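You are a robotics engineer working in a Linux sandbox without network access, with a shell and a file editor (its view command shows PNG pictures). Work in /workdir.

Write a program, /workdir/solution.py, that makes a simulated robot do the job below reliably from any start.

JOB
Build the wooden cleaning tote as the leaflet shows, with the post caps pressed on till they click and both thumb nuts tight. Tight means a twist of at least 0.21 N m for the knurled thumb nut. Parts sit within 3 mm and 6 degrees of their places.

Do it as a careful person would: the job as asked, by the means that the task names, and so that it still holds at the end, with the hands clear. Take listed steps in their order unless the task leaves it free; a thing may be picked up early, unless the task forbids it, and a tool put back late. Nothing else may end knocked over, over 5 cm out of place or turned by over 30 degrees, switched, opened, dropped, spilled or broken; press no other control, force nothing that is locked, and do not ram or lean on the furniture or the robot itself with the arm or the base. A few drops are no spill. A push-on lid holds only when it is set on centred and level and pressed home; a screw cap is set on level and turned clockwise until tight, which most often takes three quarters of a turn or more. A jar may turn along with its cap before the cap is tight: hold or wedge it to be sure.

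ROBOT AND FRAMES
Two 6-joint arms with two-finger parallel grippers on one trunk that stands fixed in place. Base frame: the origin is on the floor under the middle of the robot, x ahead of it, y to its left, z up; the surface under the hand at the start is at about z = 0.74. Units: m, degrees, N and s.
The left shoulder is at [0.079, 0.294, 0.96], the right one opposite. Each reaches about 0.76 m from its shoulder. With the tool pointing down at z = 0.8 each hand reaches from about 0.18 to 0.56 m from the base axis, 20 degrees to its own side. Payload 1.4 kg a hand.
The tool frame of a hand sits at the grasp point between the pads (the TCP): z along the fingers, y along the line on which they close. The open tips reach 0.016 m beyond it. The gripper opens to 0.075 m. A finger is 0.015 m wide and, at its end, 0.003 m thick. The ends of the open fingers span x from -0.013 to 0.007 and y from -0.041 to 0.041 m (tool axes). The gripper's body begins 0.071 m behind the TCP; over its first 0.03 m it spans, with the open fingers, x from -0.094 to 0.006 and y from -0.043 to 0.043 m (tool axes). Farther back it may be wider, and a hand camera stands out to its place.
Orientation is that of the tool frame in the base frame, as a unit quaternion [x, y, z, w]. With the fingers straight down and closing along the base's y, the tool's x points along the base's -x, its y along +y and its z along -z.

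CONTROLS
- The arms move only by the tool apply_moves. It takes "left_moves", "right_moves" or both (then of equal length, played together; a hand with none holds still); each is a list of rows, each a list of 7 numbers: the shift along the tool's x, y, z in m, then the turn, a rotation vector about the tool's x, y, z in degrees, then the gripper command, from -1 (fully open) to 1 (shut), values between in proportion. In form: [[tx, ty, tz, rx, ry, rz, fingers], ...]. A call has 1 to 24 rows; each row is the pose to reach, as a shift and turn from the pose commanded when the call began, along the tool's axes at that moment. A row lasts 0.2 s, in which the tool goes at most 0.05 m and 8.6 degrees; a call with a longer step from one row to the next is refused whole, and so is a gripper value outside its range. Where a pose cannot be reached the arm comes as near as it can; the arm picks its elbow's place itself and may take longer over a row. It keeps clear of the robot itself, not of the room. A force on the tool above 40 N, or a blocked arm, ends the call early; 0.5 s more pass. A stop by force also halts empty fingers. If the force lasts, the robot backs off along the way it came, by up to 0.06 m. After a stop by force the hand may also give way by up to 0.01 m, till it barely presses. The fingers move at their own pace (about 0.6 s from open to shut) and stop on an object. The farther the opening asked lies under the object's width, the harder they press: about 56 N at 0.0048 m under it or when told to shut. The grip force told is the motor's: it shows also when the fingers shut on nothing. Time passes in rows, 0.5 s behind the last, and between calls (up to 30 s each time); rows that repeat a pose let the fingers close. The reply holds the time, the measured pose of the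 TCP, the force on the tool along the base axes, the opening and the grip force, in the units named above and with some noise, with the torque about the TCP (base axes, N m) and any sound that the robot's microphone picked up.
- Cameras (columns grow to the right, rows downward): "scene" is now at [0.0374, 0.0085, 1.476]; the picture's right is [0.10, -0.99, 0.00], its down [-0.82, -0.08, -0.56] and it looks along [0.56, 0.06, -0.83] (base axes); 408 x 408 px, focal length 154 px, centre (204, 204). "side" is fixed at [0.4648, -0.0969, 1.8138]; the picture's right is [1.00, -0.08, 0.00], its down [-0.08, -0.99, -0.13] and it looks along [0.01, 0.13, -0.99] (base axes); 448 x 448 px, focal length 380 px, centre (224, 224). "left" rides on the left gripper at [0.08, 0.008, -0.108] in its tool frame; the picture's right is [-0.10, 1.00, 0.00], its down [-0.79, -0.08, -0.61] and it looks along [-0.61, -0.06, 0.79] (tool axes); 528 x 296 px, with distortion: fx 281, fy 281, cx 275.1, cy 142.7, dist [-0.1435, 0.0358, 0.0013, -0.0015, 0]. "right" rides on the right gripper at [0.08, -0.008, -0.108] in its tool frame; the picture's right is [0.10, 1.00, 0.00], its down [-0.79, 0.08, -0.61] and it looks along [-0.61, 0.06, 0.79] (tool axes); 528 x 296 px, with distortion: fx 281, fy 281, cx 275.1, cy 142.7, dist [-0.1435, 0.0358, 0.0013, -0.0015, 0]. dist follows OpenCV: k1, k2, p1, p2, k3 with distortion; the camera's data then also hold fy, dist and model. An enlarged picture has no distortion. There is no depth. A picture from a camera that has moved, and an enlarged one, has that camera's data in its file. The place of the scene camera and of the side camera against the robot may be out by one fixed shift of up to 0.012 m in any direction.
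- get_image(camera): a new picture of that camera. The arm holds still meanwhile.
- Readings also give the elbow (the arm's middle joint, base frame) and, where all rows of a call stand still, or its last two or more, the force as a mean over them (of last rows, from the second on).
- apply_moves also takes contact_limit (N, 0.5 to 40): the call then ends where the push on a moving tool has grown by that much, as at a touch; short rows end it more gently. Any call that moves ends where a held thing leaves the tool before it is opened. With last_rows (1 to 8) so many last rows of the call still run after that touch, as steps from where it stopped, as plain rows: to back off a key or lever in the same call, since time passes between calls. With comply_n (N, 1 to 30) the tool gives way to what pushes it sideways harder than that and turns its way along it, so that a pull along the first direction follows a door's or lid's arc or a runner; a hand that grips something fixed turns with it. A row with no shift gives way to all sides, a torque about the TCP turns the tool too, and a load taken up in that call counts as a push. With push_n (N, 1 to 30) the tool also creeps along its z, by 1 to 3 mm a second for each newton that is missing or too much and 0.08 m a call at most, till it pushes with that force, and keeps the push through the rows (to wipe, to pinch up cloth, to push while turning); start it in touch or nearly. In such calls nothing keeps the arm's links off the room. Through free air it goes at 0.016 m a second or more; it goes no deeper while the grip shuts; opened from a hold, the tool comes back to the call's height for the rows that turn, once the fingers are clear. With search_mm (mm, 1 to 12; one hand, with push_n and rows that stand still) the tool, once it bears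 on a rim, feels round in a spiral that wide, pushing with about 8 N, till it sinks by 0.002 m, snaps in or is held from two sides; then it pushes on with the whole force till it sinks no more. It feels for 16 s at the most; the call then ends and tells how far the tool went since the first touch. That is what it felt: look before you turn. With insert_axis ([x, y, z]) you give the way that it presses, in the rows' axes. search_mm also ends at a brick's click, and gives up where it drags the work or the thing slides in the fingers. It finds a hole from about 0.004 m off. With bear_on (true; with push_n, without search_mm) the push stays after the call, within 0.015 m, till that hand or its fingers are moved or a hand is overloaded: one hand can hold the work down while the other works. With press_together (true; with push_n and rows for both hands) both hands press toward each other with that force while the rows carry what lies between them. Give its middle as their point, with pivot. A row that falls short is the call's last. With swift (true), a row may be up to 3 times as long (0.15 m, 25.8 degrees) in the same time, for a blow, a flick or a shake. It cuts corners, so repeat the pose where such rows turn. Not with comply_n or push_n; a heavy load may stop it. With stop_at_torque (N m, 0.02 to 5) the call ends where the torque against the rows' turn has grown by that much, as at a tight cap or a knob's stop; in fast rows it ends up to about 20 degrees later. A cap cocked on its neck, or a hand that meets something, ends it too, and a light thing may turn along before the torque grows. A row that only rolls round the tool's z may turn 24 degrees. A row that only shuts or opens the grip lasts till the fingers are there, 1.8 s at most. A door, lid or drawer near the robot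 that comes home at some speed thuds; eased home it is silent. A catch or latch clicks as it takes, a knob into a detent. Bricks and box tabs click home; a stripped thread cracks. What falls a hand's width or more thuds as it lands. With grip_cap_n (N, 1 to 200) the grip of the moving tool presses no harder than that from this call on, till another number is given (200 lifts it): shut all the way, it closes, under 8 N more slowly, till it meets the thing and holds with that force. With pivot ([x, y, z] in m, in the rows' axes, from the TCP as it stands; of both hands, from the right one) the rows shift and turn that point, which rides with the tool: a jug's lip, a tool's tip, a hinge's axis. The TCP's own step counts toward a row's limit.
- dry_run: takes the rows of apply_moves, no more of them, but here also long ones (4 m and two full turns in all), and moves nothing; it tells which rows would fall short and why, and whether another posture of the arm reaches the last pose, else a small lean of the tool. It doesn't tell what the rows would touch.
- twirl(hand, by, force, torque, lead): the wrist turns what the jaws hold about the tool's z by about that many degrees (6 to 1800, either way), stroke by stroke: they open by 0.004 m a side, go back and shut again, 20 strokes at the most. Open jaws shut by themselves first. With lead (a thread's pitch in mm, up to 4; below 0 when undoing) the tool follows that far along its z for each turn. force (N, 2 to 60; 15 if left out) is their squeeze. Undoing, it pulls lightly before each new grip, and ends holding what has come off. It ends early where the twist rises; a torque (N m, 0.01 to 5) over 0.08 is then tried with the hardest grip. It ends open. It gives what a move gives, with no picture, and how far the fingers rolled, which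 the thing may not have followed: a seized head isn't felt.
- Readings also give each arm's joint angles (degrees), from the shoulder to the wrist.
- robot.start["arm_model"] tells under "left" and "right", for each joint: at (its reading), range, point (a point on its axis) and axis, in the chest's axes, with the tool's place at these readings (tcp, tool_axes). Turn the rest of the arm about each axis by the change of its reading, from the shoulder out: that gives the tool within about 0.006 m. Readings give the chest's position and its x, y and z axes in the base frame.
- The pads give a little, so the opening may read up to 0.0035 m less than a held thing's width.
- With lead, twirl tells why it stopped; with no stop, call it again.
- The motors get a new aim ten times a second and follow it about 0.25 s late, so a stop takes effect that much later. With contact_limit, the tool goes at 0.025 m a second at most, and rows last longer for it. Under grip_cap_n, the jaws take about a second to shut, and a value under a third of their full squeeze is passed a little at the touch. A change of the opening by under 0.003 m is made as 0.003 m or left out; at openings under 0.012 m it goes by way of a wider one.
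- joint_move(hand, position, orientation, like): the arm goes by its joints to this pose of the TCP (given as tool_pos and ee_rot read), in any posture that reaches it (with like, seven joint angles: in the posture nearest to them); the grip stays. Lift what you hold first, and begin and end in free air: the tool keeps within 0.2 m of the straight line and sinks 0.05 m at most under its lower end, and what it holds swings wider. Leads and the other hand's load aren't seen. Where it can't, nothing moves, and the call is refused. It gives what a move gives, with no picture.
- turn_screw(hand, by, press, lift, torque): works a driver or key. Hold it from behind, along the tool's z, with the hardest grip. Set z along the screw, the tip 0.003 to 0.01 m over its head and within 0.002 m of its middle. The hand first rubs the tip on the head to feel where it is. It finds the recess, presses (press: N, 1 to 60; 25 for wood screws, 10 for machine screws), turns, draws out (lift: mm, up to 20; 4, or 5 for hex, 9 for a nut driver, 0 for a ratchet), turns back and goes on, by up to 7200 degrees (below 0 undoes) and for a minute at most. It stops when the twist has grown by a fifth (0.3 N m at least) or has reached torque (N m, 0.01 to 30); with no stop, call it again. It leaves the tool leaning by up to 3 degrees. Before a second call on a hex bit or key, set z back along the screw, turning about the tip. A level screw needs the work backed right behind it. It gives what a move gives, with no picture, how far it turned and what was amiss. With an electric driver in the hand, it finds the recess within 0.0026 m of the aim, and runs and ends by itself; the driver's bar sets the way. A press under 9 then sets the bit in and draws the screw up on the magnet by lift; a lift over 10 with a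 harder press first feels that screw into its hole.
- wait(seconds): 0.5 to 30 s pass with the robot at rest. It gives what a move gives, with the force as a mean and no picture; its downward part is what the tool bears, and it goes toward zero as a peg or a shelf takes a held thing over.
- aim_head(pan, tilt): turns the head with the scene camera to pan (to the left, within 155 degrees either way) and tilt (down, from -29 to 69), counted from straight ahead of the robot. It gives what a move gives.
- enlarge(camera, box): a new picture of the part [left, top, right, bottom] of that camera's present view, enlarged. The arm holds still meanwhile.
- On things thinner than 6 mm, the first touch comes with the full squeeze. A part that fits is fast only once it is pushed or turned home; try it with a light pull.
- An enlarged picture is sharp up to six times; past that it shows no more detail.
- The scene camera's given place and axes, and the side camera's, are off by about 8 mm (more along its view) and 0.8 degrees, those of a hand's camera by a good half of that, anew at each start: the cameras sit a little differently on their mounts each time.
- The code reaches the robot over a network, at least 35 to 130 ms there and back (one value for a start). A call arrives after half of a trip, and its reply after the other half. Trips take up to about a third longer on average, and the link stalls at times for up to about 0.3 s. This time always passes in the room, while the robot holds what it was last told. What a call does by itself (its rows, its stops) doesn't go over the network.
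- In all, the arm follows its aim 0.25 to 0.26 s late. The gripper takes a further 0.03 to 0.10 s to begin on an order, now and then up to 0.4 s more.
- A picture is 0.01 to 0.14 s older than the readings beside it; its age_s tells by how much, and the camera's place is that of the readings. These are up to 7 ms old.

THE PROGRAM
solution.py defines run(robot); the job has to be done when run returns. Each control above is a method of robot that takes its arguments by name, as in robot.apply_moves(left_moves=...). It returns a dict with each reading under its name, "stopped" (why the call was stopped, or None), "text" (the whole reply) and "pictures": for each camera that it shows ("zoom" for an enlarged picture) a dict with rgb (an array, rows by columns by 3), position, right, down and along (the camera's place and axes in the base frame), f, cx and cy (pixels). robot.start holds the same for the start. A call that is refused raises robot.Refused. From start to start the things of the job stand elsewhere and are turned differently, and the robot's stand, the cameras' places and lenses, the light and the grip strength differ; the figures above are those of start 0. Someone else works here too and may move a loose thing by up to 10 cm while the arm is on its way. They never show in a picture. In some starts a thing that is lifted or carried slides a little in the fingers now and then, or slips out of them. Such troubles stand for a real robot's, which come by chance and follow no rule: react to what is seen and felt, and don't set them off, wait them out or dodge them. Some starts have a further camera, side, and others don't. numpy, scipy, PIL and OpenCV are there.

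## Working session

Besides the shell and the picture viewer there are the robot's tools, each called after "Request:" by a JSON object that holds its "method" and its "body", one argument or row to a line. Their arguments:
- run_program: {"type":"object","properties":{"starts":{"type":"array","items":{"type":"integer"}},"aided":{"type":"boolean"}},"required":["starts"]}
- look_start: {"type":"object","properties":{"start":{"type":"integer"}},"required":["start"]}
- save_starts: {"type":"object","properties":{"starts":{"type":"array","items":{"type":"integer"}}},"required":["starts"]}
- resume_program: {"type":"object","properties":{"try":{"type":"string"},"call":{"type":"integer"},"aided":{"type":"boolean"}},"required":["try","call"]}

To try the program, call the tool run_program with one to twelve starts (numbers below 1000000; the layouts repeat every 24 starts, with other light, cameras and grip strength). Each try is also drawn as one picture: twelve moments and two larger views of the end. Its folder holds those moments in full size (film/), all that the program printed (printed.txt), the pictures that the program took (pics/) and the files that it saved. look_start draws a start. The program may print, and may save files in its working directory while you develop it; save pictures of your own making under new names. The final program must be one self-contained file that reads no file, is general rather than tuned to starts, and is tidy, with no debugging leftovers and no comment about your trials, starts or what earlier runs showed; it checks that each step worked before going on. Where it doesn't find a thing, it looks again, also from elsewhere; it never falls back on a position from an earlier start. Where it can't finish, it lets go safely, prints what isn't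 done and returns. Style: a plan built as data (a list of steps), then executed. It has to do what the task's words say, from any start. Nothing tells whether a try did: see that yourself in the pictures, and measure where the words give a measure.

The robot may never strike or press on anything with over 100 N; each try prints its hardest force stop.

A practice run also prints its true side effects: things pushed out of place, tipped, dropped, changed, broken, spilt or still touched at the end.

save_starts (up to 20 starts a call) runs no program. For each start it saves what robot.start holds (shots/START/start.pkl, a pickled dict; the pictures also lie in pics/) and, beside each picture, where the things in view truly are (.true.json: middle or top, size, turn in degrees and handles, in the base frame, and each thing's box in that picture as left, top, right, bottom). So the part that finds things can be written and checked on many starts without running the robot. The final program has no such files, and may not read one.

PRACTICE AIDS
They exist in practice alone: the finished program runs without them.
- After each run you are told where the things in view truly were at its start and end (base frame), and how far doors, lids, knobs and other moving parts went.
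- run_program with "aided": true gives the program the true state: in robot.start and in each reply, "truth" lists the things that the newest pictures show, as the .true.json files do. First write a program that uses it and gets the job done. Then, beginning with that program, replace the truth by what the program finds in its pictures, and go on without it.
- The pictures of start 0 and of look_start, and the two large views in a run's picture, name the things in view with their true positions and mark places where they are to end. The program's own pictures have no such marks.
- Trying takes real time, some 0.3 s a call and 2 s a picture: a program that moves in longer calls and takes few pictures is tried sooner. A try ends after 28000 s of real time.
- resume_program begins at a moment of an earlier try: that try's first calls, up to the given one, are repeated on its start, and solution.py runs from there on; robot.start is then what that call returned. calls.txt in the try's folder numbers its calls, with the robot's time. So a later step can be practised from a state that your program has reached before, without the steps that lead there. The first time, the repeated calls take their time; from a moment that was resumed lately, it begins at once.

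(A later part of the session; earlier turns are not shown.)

```bash
cd /workdir && cat src/30_vision* src/35_filter*
```

```text
# ------------------------------------------------------------------ vision

HUES = {"wood": (0.72, 0.06), "brown": (0.56, -0.04), "yellow": (1.2, 0.35),
        "blue": (-0.85, 0.05), "white": (0.08, 0.02)}
RANDOM = np.random.default_rng(0)


def orthonormal(rot):
    u, _, v = np.linalg.svd(rot)
    return u @ v


def camera_pose(data):
    return pose(data["position"], orthonormal(np.array([data["right"], data["down"], data["along"]]).T))


def sample(image, u):
    u = u.astype(np.float32)
    return cv2.remap(image, u[..., 0], u[..., 1], cv2.INTER_LINEAR, borderMode=cv2.BORDER_REPLICATE)


class Picture:
    """One picture with its lens, the camera's frame and a mask of what the hand covers."""

    def __init__(self, data, camera):
        self.camera, self.f, self.dist = camera, data["f"], data.get("dist")
        self.centre = np.array([data["cx"], data["cy"]]) - 0.5
        self.rgb = cv2.GaussianBlur(data["rgb"].astype(np.float32), (0, 0), 0.7)
        self.size = np.array(self.rgb.shape[1::-1])
        self.covered = np.zeros(self.rgb.shape[:2], np.uint8)
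        light = self.rgb.mean(2) + 25
        self.slopes = [cv2.Sobel(self.rgb, -1, dx, 1 - dx) / (8 * light[..., None]) for dx in (1, 0)]
        self.faint = max(0.035, 4 * np.median(norm(self.slopes[0][::3, ::3])))
        self.maps = {}

    def project(self, points):
        x, y = np.moveaxis(points[..., :2] / np.maximum(points[..., 2:], 1e-3), -1, 0)
        if self.dist is not None:
            k1, k2, p1, p2, _ = self.dist
            r = np.minimum(x * x + y * y, 2.5)
            g = 1 + k1 * r + k2 * r * r
            x, y = x * g + 2 * p1 * x * y + p2 * (r + 2 * x * x), y * g + p1 * (r + 2 * y * y) + 2 * p2 * x * y
        return np.stack([x, y], -1) * self.f + self.centre

    def rays(self, u):
        xy = (u - self.centre) / self.f
        if self.dist is not None:
            xy = cv2.undistortPoints(xy[:, None], np.eye(3), np.array(self.dist))[:, 0]
        return np.c_[xy, np.ones(len(xy))]

    def shows(self, points, screens=(), grown=0.4 * MM):
        """Which points are in the picture and behind neither the hand nor one of the (shape, pose) screens."""
        u = self.project(points)
        ok = (points[:, 2] > 0.02) & (u > 2).all(1) & (u < self.size - 3).all(1)
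        ok[ok] = self.covered[tuple(u[ok].round().astype(int).T[::-1])] == 0
        rays = points / norm(points)[:, None]
        for shape, where in screens:
            middle, radius = shape.ball()
            near = ok & (norm(np.cross(rays, apply(where, middle))) < radius + grown)
            if near.any():
                back = inverse(where)
                ok[near] = ~shape.hides(apply(back, points[near]), back[:3, 3], grown)
        return ok

    def cover(self, points):
        hull = cv2.convexHull(self.project(points).round().astype(np.int32))
        cv2.fillConvexPoly(self.covered, hull, 1)
        cv2.polylines(self.covered, [hull], True, 1, round(self.f / 90))

    def hues(self):
        """Two colour values for each pixel that are zero on the grey table."""
        if "hues" not in self.maps:
            r, g, b = np.moveaxis(np.log(cv2.GaussianBlur(self.rgb, (0, 0), 1) + 6), 2, 0)
            hues = np.dstack([r - b, g - (r + b) / 2])
            if self.camera.cast is None:
                some = hues[::4, ::4][(self.rgb[::4, ::4].mean(2) > 50) & (self.covered[::4, ::4] == 0)]
                self.camera.cast = np.median(some[np.abs(some[:, 0] + 0.05) < 0.4], 0)
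            self.maps["hues"] = hues - self.camera.cast
        return self.maps["hues"]

    def painted(self, colours):
        """A mask of the pixels that have about one of the colours."""
        near = [norm((self.hues() - HUES[c]) * (1, 3)) < (0.1 if c == "white" else 0.38) for c in colours]
        light = self.rgb.mean(2) / np.median(self.rgb)
        lit = [mask & (light > (1.25 if c == "white" else 0.3)) for c, mask in zip(colours, near)]
        return cv2.erode(np.uint8(np.any(lit, 0) & (self.covered == 0)), np.ones((3, 3)))

    def edge_map(self, level):
        """Edge strength in eight directions, pooled over cells of 2 ** level pixels."""
        if 0 not in self.maps:
            gx, gy = self.slopes
            xx, yy, xy = (gx * gx).sum(2), (gy * gy).sum(2), (gx * gy).sum(2)
            angle = np.arctan2(2 * xy, xx - yy) / 2
            strength = (xx + yy) / (xx + yy + self.faint ** 2)
            self.maps[0] = np.array([np.where(self.covered, 0.2, strength * np.maximum(
                np.cos(2 * angle - k * np.pi / 4), 0) ** 2) * 255 for k in range(8)], np.uint8)
        if level not in self.maps:
            cell = 2 ** level
            self.maps[level] = np.array([cv2.GaussianBlur(cv2.dilate(m, np.ones((cell + 1,) * 2))[::cell, ::cell],
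                                                          (0, 0), 0.7) for m in self.maps[0]])
        return self.maps[level]

    def nearest_edges(self, u, normals, reach):
        """For each point the way to the best edge along its normal, and that edge's strength."""
        steps = np.arange(-np.ceil(2.5 * reach) - 1, np.ceil(2.5 * reach) + 1.1, 0.5)
        lines = u[:, None] + steps[:, None] * normals[:, None]
        along = normals[:, None, ::-1] * (1.2, -1.2)
        profile = sum(sample(self.rgb, lines + k * along) for k in (-1, 0, 1)) / 3
        slope = norm(profile[:, 2:] - profile[:, :-2])
        a, b, c = slope[:, :-2], slope[:, 1:-1], slope[:, 2:]
        peak = (b > a) & (b >= c)
        offset = steps[2:-2] + 0.25 * peak * (a - c) / np.minimum(a - 2 * b + c, -1e-9)
        contrast = peak * b / (profile[:, 2:-2].mean(2) + 25)
        strength = contrast ** 2 / (contrast ** 2 + self.faint ** 2)
        best = np.arange(len(u)), (strength * np.exp(-0.5 * (offset / reach) ** 2)).argmax(1)
        return offset[best], strength[best]


Match = namedtuple("Match", "T information score evidence")


class Fit:
    """Fits a shape to a picture, given its expected pose T in the camera and the covariance of that."""

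    def __init__(self, picture, shape, T, cov, others=()):
        self.picture, self.shape, self.T, self.cov, self.others = picture, shape, T, cov, others
        self.weight = np.linalg.inv(cov)

    def visible(self, T, most):
        eye = inverse(T)[:3, 3]
        points, tangents = self.shape.edges(eye)
        stride = max(1, int(len(points) / (4 * most)), int(2 * norm(eye) / self.picture.f / MM))
        points, tangents = points[::stride], tangents[::stride]
        ok = ~self.shape.hides(points, eye)
        ok[ok] = self.picture.shows(apply(T, points[ok]), self.others)
        keep = np.flatnonzero(ok)[::max(1, round(ok.sum() / most))]
        return points[keep], tangents[keep], ok.sum() * stride * MM * self.picture.f / norm(eye)

    def linearise(self, T, points, tangents):
        """Pixels, their normals, and how they move with a twist of the shape."""
        moves = [np.broadcast_to(e, points.shape) for e in np.eye(3)] + [np.cross(e, points) for e in np.eye(3)]
        u = self.picture.project(apply(T, points))
        change = (self.picture.project(apply(T, points + 1e-6 * np.array(moves + [tangents]))) - u) / 1e-6
        normals = change[6, :, ::-1] * (-1, 1) / (norm(change[6])[:, None] + 1e-9)
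        return u, normals, np.moveaxis(change[:6], 0, -1)

    def search(self, count=600):
        """Likely twists from the expected pose, best first, found by annealed sampling."""
        points, tangents, _ = self.visible(self.T, 160)
        if len(points) < 12:
            return [], 0
        u, normals, flow = self.linearise(self.T, points, tangents)
        bins = np.round(np.arctan2(normals[:, 1], normals[:, 0]) * 8 / np.pi).astype(int) % 8
        stiffness = np.einsum("nij,nik->jk", flow, flow) / len(u)
        top = int(np.clip(np.log2(np.sqrt(np.trace(stiffness @ self.cov)) / 2), 0, 4))
        twists, cov = np.zeros((1, 6)), self.cov * 1.5
        for level in (top, *range(top, -1, -1), 0):
            fresh = RANDOM.normal(size=(count, 6)) @ np.linalg.cholesky(cov).T
            twists = np.vstack([twists, twists[RANDOM.integers(len(twists), size=count)] + fresh])
            maps = self.picture.edge_map(level)
            cells = ((u + (twists @ flow.reshape(-1, 6).T).reshape(len(twists), -1, 2)) / 2 ** level + 0.5).astype(int)
            rows, columns = (np.clip(cells[..., k], 0, maps.shape[2 - k] - 1) for k in (1, 0))
            scores = maps[bins, rows, columns].mean(1) / 255 - 0.002 * ((twists @ self.weight) * twists).sum(1)
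            apart = twists @ np.linalg.cholesky(stiffness + 1e-6 * np.eye(6)) / 2 ** level
            ranked, best = np.argsort(-scores)[:200], []
            while len(ranked) and len(best) < 12:
                best.append(ranked[0])
                ranked = ranked[norm(apart[ranked] - apart[ranked[0]]) > 1.5]
            twists, cov = twists[best], np.linalg.inv(self.weight + stiffness / 4 ** level)
        return twists, scores[best[0]]

    def refine(self, twist, reaches=(2.5, 2, 1.5, 1.2, 1, 1)):
        """Draws the edges onto those of the picture; the seventh unknown is the shape's swell."""
        T, weight = self.T @ from_twist(twist), block_diag(self.weight, 1)
        for k, reach in enumerate(reaches):
            if k % 3 == 0:
                points, tangents, length = self.visible(T, 500)
                if len(points) < 12:
                    return None
            u, normals, flow = self.linearise(T, points, tangents)
            slope = np.einsum("ni,nij->nj", normals, flow)
            slope = np.c_[slope, slope[:, 1] * np.sign(points[:, 1]) * self.shape.swell]
            offset, strength = self.picture.nearest_edges(u, normals, reach)
            twist, step = np.r_[to_twist(inverse(self.T) @ T), 0], np.zeros(7)
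            for _ in range(3):
                w = strength / (1 + ((offset - slope @ step) / (0.6 * reach)) ** 2) ** 2
                w *= min(length / 3, 80) / len(w) / 0.4 ** 2
                H = slope.T @ (slope * w[:, None])
                step = np.linalg.solve(H + weight, slope.T @ (w * offset) - weight @ twist)
            T = T @ from_twist(step[:6])
        score = (strength * np.exp(-0.5 * ((offset - slope @ step) / 0.7) ** 2)).mean()
        return Match(T, H[:6, :6] - np.outer(H[6, :6], H[6, :6]) / (H[6, 6] + 1), score, (score - 0.3) * length)

    def best(self, twists=None):
        twists = self.search()[0] if twists is None else twists
        matches = [m for m in map(self.refine, twists[:3]) if m]
        return max(matches, key=lambda m: m.evidence - 2 * self.surprise(m), default=None)

    def surprise(self, match):
        twist = to_twist(inverse(self.T) @ match.T)
        return twist @ self.weight @ twist

    def share(self):
        """How much of the side that faces the camera is in view."""
        eye = inverse(self.T)[:3, 3]
        points = self.shape.edges(eye)[0][::5]
        return self.picture.shows(apply(self.T, points[~self.shape.hides(points, eye)]), self.others).mean()

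    def room(self, T, but=None):
        """How far the shape's core is from the other shapes."""
        core = apply(T, self.shape.core)
        return min((other.distance(apply(inverse(U), core)).min(initial=1) for other, U in self.others
                    if other is not but), default=1)

    def colour(self, T, likely):
        """The name of the colour that the picture has within the shape; near misses go to the likely ones."""
        core = self.shape.core[self.picture.shows(apply(T, self.shape.core), self.others)]
        if not len(core):
            return None
        hue = np.median(sample(self.picture.hues(), self.picture.project(apply(T, core))[None])[0], 0)
        return min(HUES, key=lambda name: norm((hue - HUES[name]) * (1, 3)) - 0.25 * (name in likely))


# ------------------------------------------------------------------ filter

class Belief:
    """The joint covariance of everything that is estimated."""

    def __init__(self):
        self.cov, self.members = np.zeros((0, 0)), []

    def add(self, member, cov):
        n = len(self.cov)
        self.members.append(member)
        self.cov = np.pad(self.cov, (0, len(cov)))
        self.cov[n:, n:] = cov
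        return slice(n, n + len(cov))

    def reset(self, at, cov):
        self.cov[at] = self.cov[:, at] = 0
        self.cov[at, at] = cov

    def relative(self, frame, other):
        """The pose of frame in other, its covariance, and its derivative by the estimated values."""
        (T, J), (U, K) = frame.locate(), other.locate()
        slope = adjoint(inverse(T)) @ (J - K)
        return inverse(U) @ T, slope @ self.cov @ slope.T + spread(0.05, 0.03), slope

    def update(self, frame, camera, match):
        """Takes in a fitted pose of frame in camera."""
        T, cov, slope = self.relative(frame, camera)
        weight = np.linalg.inv(cov)
        gain = self.cov @ slope.T @ weight
        goal = T @ from_twist(slope @ gain @ to_twist(inverse(T) @ match.T))
        for target in (match.T, goal, goal):
            change = gain @ to_twist(inverse(inverse(camera.world()) @ frame.world()) @ target)
            for member in self.members:
                member.correct(change[member.at])
        self.cov -= gain @ (cov - np.linalg.inv(weight + match.information)) @ gain.T
        self.cov = (self.cov + self.cov.T) / 2


class Frame:
    """An estimated pose T in a parent frame."""

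    def __init__(self, belief, parent, T, cov):
        self.belief, self.parent, self.T = belief, parent, T
        self.at = belief.add(self, cov)

    def attach(self, parent, T, cov):
        self.parent, self.T = parent, T
        self.belief.reset(self.at, cov)

    def loosen(self, cov):
        self.belief.cov[self.at, self.at] += cov

    def correct(self, change):
        if change.any():
            self.T = self.T @ from_twist(change)

    def world(self):
        return self.parent.world() @ self.T if self.parent else self.T

    def locate(self):
        T, J = self.parent.locate() if self.parent else (np.eye(4), np.zeros((6, len(self.belief.cov))))
        J[:, self.at] += adjoint(T @ self.T)
        return T @ self.T, J


class Camera(Frame):
    """A camera's frame, and its colour cast once that has been measured."""

    cast = None


class Tool:
    """The true tool frame: the joints as read, plus the play, offset and scale error of each."""

    PLAY = np.array([0.15, 0.1, 0.15, 0.15, 0.2, 0.1]) * DEG
    OFFSET = np.array([1.0, 1.7, 1.7, 2.2, 2.2, 2.2]) * DEG
    SCALE = np.array([0.5, 0.7, 0.4, 0.3, 0.3, 0.15]) * DEG
    MIDDLE = np.array([0, 20, 90, 65, 0, 0]) * DEG

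    def __init__(self, belief, side, q):
        self.belief, self.side, self.q = belief, side, q
        self.errors = np.zeros(18)
        self.at = belief.add(self, np.diag(np.r_[self.PLAY, self.OFFSET, self.SCALE] ** 2))

    def true(self, q):
        play, offset, scale = self.errors.reshape(3, 6)
        return q + play + offset + scale * (q - self.MIDDLE)

    def as_read(self, q_true):
        play, offset, scale = self.errors.reshape(3, 6)
        return (q_true - play - offset + scale * self.MIDDLE) / (1 + scale)

    def moved(self, q):
        """Takes a new reading; the play of each joint is forgotten as it turns."""
        keep = np.exp(-np.abs(q - self.q) / (10 * DEG))
        play = slice(self.at.start, self.at.start + 6)
        cov = self.belief.cov
        cov[play] *= keep[:, None]
        cov[:, play] *= keep
        cov[play, play] += np.diag(self.PLAY ** 2 * (1 - keep ** 2) + np.minimum(np.abs(q - self.q), 0.1 * DEG) ** 2)
        self.errors[:6] *= keep
        self.q = q

    def correct(self, change):
        self.errors += change

    def world(self):
        return forward(self.side, self.true(self.q))

    def locate(self):
        q = self.true(self.q)
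        T, J = forward(self.side, q), np.zeros((6, len(self.belief.cov)))
        J[:, self.at] = adjoint(T) @ joint_twists(self.side, q) @ np.c_[np.eye(6), np.eye(6), np.diag(q - self.MIDDLE)]
        return T, J
```

```bash
cd /workdir && cat src/75_insert* src/80_plan* tmp/hooks.py
```

```text
class Insertion:
    """Puts the part that an arm holds into its seat."""

    DOUBT = SEATED

    def __init__(self, job, arm, seat):
        self.job, self.world, self.arm, self.seat = job, job.world, arm, seat
        self.part, self.way = arm.load(), HANDLING[seat.kind]
        self.fixture, self.entry = job.world.fixture(seat), self.way.entry
        self.turn = job.planner.placings(arm, seat, inverse(self.part.T)[None], self.part)[1][0]
        low, high = self.part.shape.bounds()
        self.feet = np.array([(x * (high[0] - high[1]), 0, low[2]) for x in (-1, 1)])
        self.sag = np.eye(4)

    def goal(self, height, offset=np.eye(4)):
        """The tool's pose with the part at a height over its seat."""
        return self.fixture.world() @ self.seat.T @ raised(offset, height) @ self.turn @ inverse(self.part.T)

    def command(self, height, offset=np.eye(4)):
        return self.sag @ self.arm.aim(self.goal(height, offset))

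    def points(self):
        return apply(self.part.T, self.feet)

    def height(self):
        return self.arm.miss(self.goal(0), self.points())[:, 2].mean()

    def sight(self):
        """Measures the part against its fixture in one enlarged picture."""
        world, arm = self.world, self.arm
        picture = arm.look(apply(self.part.world(), self.feet).mean(0), self.part.shape.ball()[1] + 0.03)
        self.job.check_load(arm, picture)
        self.fixture.loosen(resting_spread(self.fixture.T, 0.3, 0.1))
        if not world.track(picture, self.fixture):
            raise Trouble(f"the {self.fixture.kind} cannot be made out")

    def approach(self):
        arm, height = self.arm, self.entry + 0.025
        self.job.use(arm)
        space = arm.space()
        offsets = min(self.seat.ways_in, key=lambda way: space.effort(np.array([self.goal(height, T) for T in way])).sum())
        arm.travel(self.goal(height, offsets[0]))
        self.fixture.loosen(resting_spread(self.fixture.T, 0.7, 0.5))
        if not self.world.track(arm.look(), self.fixture):
            raise Trouble(f"the {self.fixture.kind} is not where it was")
        self.sight()
        for offset in [*offsets, np.eye(4)]:
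            height = max(height - 0.009, self.entry + 8 * MM)
            arm.glide(self.goal(height, offset), GENTLE)
            arm.settle(self.goal(height, offset), self.points(), 1.2 * MM, 3 * MM, 4)

    def line_up(self):
        """Holds the part just over its opening, and notes how far the command has to lead for that."""
        self.sight()
        self.arm.settle(self.goal(self.entry + 4 * MM), self.points(), 0.6 * MM, 1.5 * MM)
        self.sag = self.arm.command @ inverse(self.arm.aim(self.goal(self.height())))

    def wiggle(self, radius):
        """Offsets that lead round a circle and twist to and fro."""
        angles = np.linspace(0, 2 * np.pi, 12, endpoint=False)
        twist = min(radius / self.part.shape.bounds()[1][0], 3 * DEG)
        return [*(shift(radius * np.cos(angles), radius * np.sin(angles)) @ turn("z", twist * np.sin(2 * angles)))]

    def lower(self, floor, stalls):
        """Lowers the part to a height under a light push: centred till it is in, wiggled wherever it sticks."""
        aimed, stalled = self.height(), 0
        while self.height() > floor + 1.5 * MM and stalled <= stalls:
            before = self.height()
            guided = not stalled and before < self.entry - 4 * MM
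            target = min(before - 8 * MM, max(before - 0.017, floor - 5 * MM) if guided else np.inf)
            offsets = self.wiggle((0.4 + 0.8 * stalled) * MM) if stalled else []
            if before > self.entry - 1.5 * MM:
                self.sag = shift(*-0.8 * self.arm.miss(self.goal(0), self.points()).mean(0)[:2]) @ self.sag
            self.arm.send([self.command(h) for h in np.linspace(aimed, target, 4)[1:]]
                          + [self.command(target, offset) for offset in offsets + [np.eye(4)]])
            aimed, stalled = target, 0 if self.height() < before - 3.5 * MM else stalled + 1
            if offsets:
                self.fixture.loosen(resting_spread(self.fixture.T, 0.8, 0.5))
        return self.height() <= floor + 1.5 * MM

    def lowest(self):
        """How far down the hand takes the part."""
        return 0

    def put_in(self):
        """One attempt from just over the opening; True if the part can be let go."""
        if self.lower(self.entry - 7 * MM, 3):
            self.lower(self.lowest(), 2)
        return self.height() < self.way.release + 3 * MM

    def ease_off(self):
        self.arm.follow([self.command(self.height() - MM)], GENTLE)

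    def hand_over(self, height=0.0):
        """From now on the part belongs to its fixture."""
        self.part.seat = self.seat.T
        self.part.attach(self.fixture, self.seat.T @ raised(self.turn, height), self.DOUBT)

    def holds_fast(self):
        """Tries the part with a light pull."""
        self.ease_off()
        height = self.height()
        self.arm.follow([self.command(height + 0.014)], GENTLE)
        return self.height() < height + 4.5 * MM

    def run(self):
        self.approach()
        for _ in range(2):
            self.line_up()
            if self.put_in():
                return self.finish()
            self.arm.follow([self.command(self.entry + 9 * MM)], GENTLE)
        raise Trouble(f"the {self.seat.kind} does not go in")

    def finish(self):
        self.ease_off()
        self.hand_over()
        self.job.let_go(self.arm, self.way.width + 0.016)
        self.verify()

    def verify(self):
        self.job.check_seat(self.arm, self.part)


class PanelInsertion(Insertion):
    """Where the hand has no room to go along, a panel slides the rest of the way by itself."""

    def lowest(self):
        heights = np.arange(self.way.release, -MM, -2 * MM)
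        space = Space(self.world, self.arm.tool, self.way.width + 0.016, but=[self.part])
        room = space.room(backward(self.arm.side, np.array([self.goal(h) for h in heights])))[0]
        return max(heights[room < 8 * MM], default=5 * MM)


class Shelving(Insertion):
    """Stands a panel in a slot of the rack."""

    DOUBT = spread((3, 1, 0.3), (2, 0.3, 1))

    def __init__(self, job, arm, seat):
        super().__init__(job, arm, seat)
        self.entry = 0.02

    def approach(self):
        self.job.use(self.arm)
        self.arm.travel(self.goal(self.way.lift + 0.01))
        self.sight()
        for height in (0.06, self.entry + 0.012):
            self.arm.glide(self.goal(height), GENTLE)
            self.arm.settle(self.goal(height), self.points(), 1.5 * MM, 3 * MM, 4)

    def put_in(self):
        self.lower(3 * MM, 3)
        return self.height() < 0.013

    def verify(self):
        self.job.inspect(self.arm, self.part)


class CapInsertion(Insertion):
    """A cap is pressed, harder step by step, till it is heard to snap home."""

    def put_in(self):
        arm = self.arm
        arm.snapped = False
        self.lower(1.5 * MM, 1)
        for _ in range(12):
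            if arm.snapped or arm.reply[arm.side + "_ft_force"][2] > 22 or self.height() < -4 * MM:
                break
            arm.send([raised(arm.command, -3 * MM)] * 2)
        return arm.snapped or self.holds_fast()

    def verify(self):
        if not self.arm.snapped:
            self.job.check_seat(self.arm, self.part)


class NutInsertion(Insertion):
    """A nut is set on its stud and given a first turn under a light push."""

    def __init__(self, job, arm, seat):
        super().__init__(job, arm, seat)
        stroke = job.planner.stroke(arm, seat, inverse(self.part.T))
        if len(stroke) < SHORTEST_STROKE:
            raise Trouble("the wrist has no room to turn the nut")
        self.turn, self.stroke = stroke[0], inverse(stroke[0]) @ stroke

    def put_in(self):
        self.lower(self.entry - 2.7 * MM, 2)
        height, first = self.height(), self.turn
        self.arm.send([self.command(height - 6 * MM, T) for T in self.stroke])
        self.turn = self.stroke[-1] @ first
        if self.height() < self.entry - 1.2 * MM or self.holds_fast():
            return True
        self.turn = first
        self.arm.send([self.command(height + 0.01, T) for T in self.stroke[::-1]])
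        return False

    def finish(self):
        self.ease_off()
        self.hand_over(self.height())
        self.arm.grip(self.way.opening)


class Tightening:
    """Runs a started nut down its stud by strokes of the wrist, till it takes the twist."""

    PITCH, STOP, PROOF = 1.25 * MM, 0.3, 0.42

    def __init__(self, job, seat):
        self.job, self.world, self.seat, self.way = job, job.world, seat, HANDLING["nut"]
        self.nut = self.world.occupant(seat)
        options = [(arm, T, job.planner.stroke(arm, seat, T)) for arm in job.arms for T in self.way.holds[:2]]
        self.arm, self.hold, self.stroke = max(
            options, key=lambda option: len(option[2]) - 6 * option[0].parked - 16 * tilt_cost(option[1][None])[0])
        if len(self.stroke) < SHORTEST_STROKE:
            raise Trouble("the wrist has no room to turn the nut")
        self.sag = np.eye(4)

    def height(self):
        return self.nut.T[2, 3] - self.seat.T[2, 3]

    def goal(self, offset, lift=0.0):
        return self.world.base.world() @ self.seat.T @ raised(offset, self.height() + lift) @ self.hold

    def commands(self, offsets, lift):
        return [self.sag @ self.arm.aim(self.goal(T, lift)) for T in offsets]

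    def angle(self):
        """How far the hand has come in its stroke."""
        return (0.3 - heading(self.arm.tool.world() @ inverse(self.goal(self.stroke[0])))) % (2 * np.pi) - 0.3

    def sight(self):
        world, picture = self.world, self.arm.look(self.nut.world()[:3, 3], 0.05)
        world.base.loosen(resting_spread(world.base.T, 1, 1))
        self.nut.loosen(spread((0, 0, 0.5), 0))
        if not world.track(picture, world.base):
            raise Trouble("the base cannot be made out")
        if not world.observe(picture, self.nut, slacks=[spread((0, 0, 3), 0)]):
            self.arm.rise(HOVER)
            self.job.check_seat(self.arm, self.nut, self.way.entry)
            raise Trouble("the nut is hard to make out")

    def approach(self):
        arm = self.arm
        self.job.use(arm)
        arm.opening = self.way.opening
        if norm(arm.miss(self.goal(self.stroke[0]), PAD)).max() < 0.02:
            arm.rise(0.025)
        arm.travel(self.goal(self.stroke[0], 0.026))
        self.world.track(arm.look(), self.world.base)
        self.sight()
        arm.settle(self.goal(self.stroke[0], 0.022), PAD, 2 * MM, 4 * MM)
        arm.glide(self.goal(self.stroke[0], MM), GENTLE)

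    def prove(self):
        """Turns on by small steps; True once the nut is felt to bear plainly more than the twist that is asked."""
        first = self.angle()
        for angle in np.arange(first, min(first + 60 * DEG, (len(self.stroke) - 1) * STROKE_STEP), 1.5 * DEG):
            self.arm.send(self.commands([self.stroke[0] @ turn("z", -angle - 1.5 * DEG)] * 3, -3 * MM))
            if self.arm.twist() > self.PROOF:
                return True
        return False

    def turn_once(self):
        """Grips the nut, turns it as far as the wrist goes and comes back open; True if it is tight."""
        arm, start = self.arm, self.goal(self.stroke[0])
        arm.settle(start, PAD, MM, 1.5 * MM, 3)
        self.sag = arm.command @ inverse(arm.aim(start))
        arm.grip(0)
        if not arm.holds(self.way.width):
            raise Trouble("the nut is not in the fingers")
        tight = arm.send(self.commands(self.stroke, -3 * MM), self.STOP) and self.height() < 3 * MM and self.prove()
        reached = self.stroke[0] @ turn("z", -self.angle())
        arm.send(self.commands([reached], 0))
        arm.grip(self.way.opening)
        if not tight:
            arm.send(self.commands(self.stroke[max(0, int(self.angle() / STROKE_STEP))::-1], MM))
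        return tight

    def run(self):
        self.approach()
        heights, patience = [self.height()], int(3 * 2 * np.pi / (len(self.stroke) * STROKE_STEP))
        while not self.turn_once():
            self.sight()
            heights.append(self.height())
            if len(heights) > patience and heights[-patience - 1] - heights[-1] < 0.8 * self.PITCH:
                raise Trouble("the nut does not run down its stud")
        self.arm.rise(HOVER)


INSERTIONS = {"panel": PanelInsertion, "cap": CapInsertion, "nut": NutInsertion}


# -------------------------------------------------------------------- plan

def place(x, y, z, yaw=0):
    return shift(x * MM, y * MM, z * MM) @ turn("z", yaw * DEG)


BETWEEN_PILLARS = [[place(0, y, 0, yaw), place(0, 0, 0, yaw)] for y in (-45, 45) for yaw in (-25, 25)]
BESIDE_STUDS = [[place(0, y, 0)] for y in (-45, 45)]
POSTS = [Seat(f"corner post {k + 1}", "post", None, place(x, y, 50)) for k, (x, y) in enumerate(CORNERS)]
DIVIDER = Seat("yellow divider", "panel", "yellow", place(0, 0, 52, 90), BETWEEN_PILLARS)
SIDE_PANELS = [Seat(f"white side panel {k + 1}", "panel", "white", place(x / 2, y, 52), [[place(x / 8, 0, 0)]])
               for k, (x, y) in enumerate(CORNERS)]
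END_PANELS = [Seat(f"blue end panel {k + 1}", "panel", "blue", place(x, 0, 52, 90)) for k, x in enumerate((110, -110))]
CAPS = [Seat(f"post cap {k + 1}", "cap", None, place(x, y, 101)) for k, (x, y) in enumerate(CORNERS)]
BAR = Seat("handle bar", "bar", None, place(0, 0, 172, 90), BESIDE_STUDS)
NUTS = [Seat(f"thumb nut {k + 1}", "nut", None, place(x, y, 188)) for k, (x, y) in enumerate(MIDDLES)]
SEATS = [*POSTS, DIVIDER, *SIDE_PANELS, *END_PANELS, *CAPS, BAR, *NUTS]

Step = namedtuple("Step", "name skill arguments")
PLAN = [
    Step("survey the table", Job.survey, ()),
    Step("calibrate the arms", Job.calibrate, ()),
    Step("look for hidden parts", Job.look_around, ()),
    Step("draw the rack within reach", Job.draw_rack_near, ()),
    Step("set the base within reach", Job.bring_base, (SEATS,)),
    *[Step("put in the " + seat.name, Job.install, (seat,)) for seat in POSTS],
    Step("lay out the parts that the tote would hem in", Job.lay_out, (SEATS,)),
    *[Step("put in the " + seat.name, Job.install, (seat,)) for seat in [DIVIDER, *SIDE_PANELS, *END_PANELS, *CAPS, BAR]],
    *[Step("screw on the " + seat.name, Job.tighten, (seat,)) for seat in NUTS],
    Step("put the rack back", Job.put_rack_back, ()),
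    Step("take the hands clear", Job.use, (None,)),
]
RETREAT = [
    Step("lift the hands", Job.back_off, ()),
    Step("put away the held part", Job.empty_hand, ()),
    Step("set down the held part", Job.empty_hand, (None, False)),
    Step("open the hands", Job.open_hands, ()),
    Step("take the hands clear", Job.use, (None,)),
]
ATTEMPTS = 12


def attempt(job, step, attempts):
    """Tries a step until it has worked, recovering from each trouble; a second stop by force ends it."""
    stops = 0
    for count in range(attempts):
        try:
            if count:
                job.recover()
            step.skill(job, *step.arguments)
            return True
        except (Trouble, job.robot.Refused) as trouble:
            print(f"{step.name}: {trouble}")
            stops += isinstance(trouble, Blocked)
            if stops > 1:
                break
    return False


def run(robot, plan=PLAN):
    job = Job(robot)
    for index, step in enumerate(plan):
        if not attempt(job, step, ATTEMPTS):
            for way_out in RETREAT:
                attempt(job, way_out, 2)
            print("Not done:", "; ".join(step.name for step in plan[index:]))
            return
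    print("The tote is built.")


# ==== dev hooks
import sys, time, pickle, os, traceback, builtins
np.set_printoptions(precision=1, suppress=True, linewidth=220)
DEV = dict(n=0, t=0.0, truth=[], job=None, t0=time.time(), calls=0, keep=False, plan=None)
def log(*a): builtins.print('[%4d %4.0f]' % (DEV['calls'], DEV['t']), *a, file=DEV['out'])
def print(*a): log("PRINT", *a)
class Spy:
    def __init__(s, r): s.r = r; s.start = r.start; s.Refused = r.Refused
    def __getattr__(s, k):
        def f(**kw):
            rep = getattr(s.r, k)(**kw); DEV['calls'] += 1
            DEV['t'] = rep.get('t', DEV['t']); DEV['truth'] = rep.get('truth') or DEV['truth']
            extra = [l for l in rep['text'].split('\n') if k in ('apply_moves', 'twirl', 'wait') and l.strip() and not l.startswith(('left_', 'right_', 'chest', 'head', 't:', 'truth', 'stops so far', 'left joints allow', 'right joints allow'))]
            if rep.get('stopped') or extra: log('REPLY', k, rep.get('stopped'), extra)
            return rep
        return f
def truth_err(thing):
    if not DEV['truth'] or not thing.known(): return ''
    c = apply(thing.world(), thing.shape.ball()[0])
    ts = [t for t in DEV['truth'] if thing.kind in t['name']]
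    if not ts: return ''
    t = min(ts, key=lambda t: norm(c - t['centre']))
    return 'err %s tilt %s' % ((c - t['centre']) * 1e3, t['tilt']) if norm(c - t['centre']) < .03 else 'err far'
def overlay(pic, items, bad):
    im = np.ascontiguousarray((255 * (np.clip(pic.rgb[:, :, ::-1], 0, 255) / 255.) ** .75).astype(np.uint8))
    k = 1.5 if im.shape[1] < 600 else 1
    im = cv2.resize(im, None, fx=k, fy=k, interpolation=cv2.INTER_CUBIC)
    for fit, T in items:
        for u in ((pic.project(apply(T, fit.visible(T, 1200)[0])) + .5) * k).astype(int): im[u[1], u[0]] = (0, 0, 255) if bad else (0, 255, 0)
    return im
_best = Fit.best
def best(s, twists=None):
    m = _best(s, twists)
    if m is not None: DEV.setdefault('fits', []).append((s, m))
    return m
Fit.best = best
_update = Belief.update
def update(s, frame, camera, match): DEV['used'] = match; _update(s, frame, camera, match)
Belief.update = update
_observe = World.observe
def observe(s, pic, thing, whole=False, slacks=()):
    DEV['fits'] = []; before = inverse(pic.camera.world()) @ thing.world()
    r = _observe(s, pic, thing, whole, slacks); fits = DEV['fits']; DEV['n'] += 1
    if fits:
        k = [m is DEV['used'] for _, m in fits].index(True) if r else 0; f, m = fits[k]
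        log('  see#%d' % DEV['n'], thing.kind, r, 's%.2f e%d su%.0f' % (m.score, m.evidence, f.surprise(m)), 'tier%d/%d' % (k, len(fits)), f.colour(m.T, ()), 'd', to_twist(inverse(before) @ m.T) / ([MM] * 3 + [DEG] * 3), truth_err(thing))
        cv2.imwrite('o%04d.jpg' % DEV['n'], overlay(pic, [(f, m.T)], not r), [cv2.IMWRITE_JPEG_QUALITY, 80])
        if (DEV['keep'] or (thing.kind == 'panel' and isinstance(thing.parent, Tool))) and pic.camera is not s.head:
            pickle.dump(dict(kind=thing.kind, held=isinstance(thing.parent, Tool), seated=thing.parent is s.base, rgb=pic.raw, f=pic.f, c=pic.centre + .5, dist=pic.dist, covered=pic.covered, T=m.T, ok=r, prior=(f.T, f.cov), cast=pic.camera.cast,
                         kids=[(c.kind, c.seat) for c in s.children(thing)] if whole else [],
                         others=[(t.kind, inverse(pic.camera.world()) @ t.world()) for t in s.things if t.known() and t is not thing and t.kind in KINDS and not (whole and t.parent is thing)]), open('k%04d.pkl' % DEV['n'], 'wb'))
    else: log('  see', thing.kind, r)
    return r
World.observe = observe
_pic = Picture.__init__
def pic_init(s, data, camera): _pic(s, data, camera); s.raw = data['rgb']
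Picture.__init__ = pic_init
def traced(cls, name, show=lambda s, a, r: ''):
    fn = getattr(cls, name)
    def w(s, *a, **k):
        t = time.process_time(); r = fn(s, *a, **k); log(' ' + name, show(s, a, r), '(%.1f)' % (time.process_time() - t)); return r
    setattr(cls, name, w)
def where(arm):
    T = arm.tool.world(); return '%s p%s q%s' % (arm.side[0], (T[:3, 3] * 1e3).round(), (arm.tool.q / DEG).round())
traced(Arm, 'swing', lambda s, a, r: where(s))
_route = Space.route
def route(s, a, b, **k):
    r = _route(s, a, b, **k); q = np.linspace(r[:-1], r[1:], 31, axis=1).reshape(-1, 6); room = s.room(q)[0] * 1e3
    log('  route room %.0f mid %.0f %.0f' % (room[0], room[12:-12].min(), room[-1]), 'via', (r[1:3] / DEG).round().astype(int).ravel()); return r
Space.route = route
traced(Arm, 'grip', lambda s, a, r: '%.1f' % (s.gap() * 1e3))
traced(Arm, 'settle', lambda s, a, r: '%s %s' % (r, (s.miss(a[0], a[1]) * 1e3).ravel()))
traced(Planner, 'carry', lambda s, a, r: '%.1f %s' % (r.cost, r.arm and r.arm.side))
traced(Planner, 'ferry', lambda s, a, r: '%s %s %.1f %s %s' % (a[0].kind, a[0].world()[:2, 3] * 1e3, r[0].cost, r[0].arm and r[0].arm.side, r[0].arm and r[1][:2, 3] * 1e3))
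traced(Planner, 'hindrance', lambda s, a, r: '%s by %s' % (a[0].kind, r[0].kind))
traced(Planner, 'hemmed_in', lambda s, a, r: [(t.kind, (t.world()[:2, 3] * 1e3).round()) for t in r])
traced(Planner, 'best_haul', lambda s, a, r: '%s %.1f %s %s -> %s turn %.0f blockers %s' % (a[0].kind, r.cost, r.arm.side, r.path[0][:2, 3] * 1e3, r.path[-1][:2, 3] * 1e3, wrap(heading(r.path[-1]) - heading(r.path[0])) / DEG, [t.kind for t in r.blockers]))
traced(Insertion, 'lower', lambda s, a, r: '%s %s %.1f' % (s.seat.kind, r, s.height() * 1e3))
traced(Job, 'check_seat', lambda s, a, r: '%s %s %s' % (a[1].kind, (a[1].T[:3, 3] - a[1].seat[:3, 3]) * 1e3, truth_err(a[1])))
traced(Job, 'recover', lambda s, a, r: 'missing %s' % [t.kind for t in s.world.missing()])
traced(Job, 'survey', lambda s, a, r: 'missing %s' % [t.kind for t in s.world.missing()])
traced(World, 'find', lambda s, a, r: '%s %s %s' % (a[1].kind, r, a[1].world()[:3, 3] * 1e3 if r else ''))
traced(Tightening, 'sight', lambda s, a, r: 'h %.1f yaw %.1f %s' % (s.height() * 1e3, heading(s.world.base.world()) / DEG, s.world.base.world()[:2, 3] * 1e3))
traced(Tightening, 'prove', lambda s, a, r: '%s %s' % (r, tq(s.arm)))
traced(Tightening, 'turn_once', lambda s, a, r: '%s n%d' % (r, len(s.stroke)))
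def tq(arm):
    F = np.array(arm.reply[arm.side + '_ft_force']); M = np.array(arm.reply[arm.side + '_torque'])
    return 'Mz %.2f F %s lag %.1f q6 %.1f' % (M[2], F, to_twist(inverse(arm.read()) @ arm.command)[5] / DEG, arm.tool.q[5] / DEG)
import re
START = int((re.findall(r'start(\d+)', os.getcwd()) or [-1])[0])
_send = Arm.send
def send(s, commands, torque=None):
    r = _send(s, commands, torque)
    if torque: log('    turned', r, tq(s))
    ins = DEV.get('ins')
    if ins and ins.arm is s and s.load():
        e = apply(inverse(ins.fixture.world() @ ins.seat.T), apply(s.tool.world(), ins.points())) - apply(ins.turn, ins.feet)
        lag = (s.command[:3, 3] - s.read()[:3, 3]) * 1e3
        log('    .%d' % len(commands), (e[:1 + (abs(ins.feet[0, 0]) > .001)] * 1e3).ravel(), 'lag', lag, 'F', np.array(s.reply[s.side + '_ft_force']), 'M', np.array(s.reply[s.side + '_torque']) * 1e3)
    return r
Arm.send = send
_ins = Insertion.run
def ins_run(s):
    DEV['ins'] = s
    try: _ins(s)
    finally: DEV['ins'] = None
Insertion.run = ins_run
def seated_truth():
    log('TRUTH', [(t['name'][-4:], t['foot_top_z'], t['tilt']) for t in DEV['truth'] if t['foot_top_z'][0] > .747 or t['tilt'] > 3])
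_attempt = attempt
def attempt(job, step, n):
    log('STEP', step.name, 'real %.0f cpu %.0f' % (time.time() - DEV['t0'], time.process_time()))
    return _attempt(job, step, n)
_run = run
def run(robot):
    DEV['out'] = open('out.txt', 'w', buffering=1)
    log(os.getcwd())
    try: _run(Spy(robot), DEV['plan'] or PLAN)
    except Exception: log('CRASH', traceback.format_exc()); builtins.print('CRASH')
    seated_truth(); log('END real %.0f cpu %.0f' % (time.time() - DEV['t0'], time.process_time()))
```

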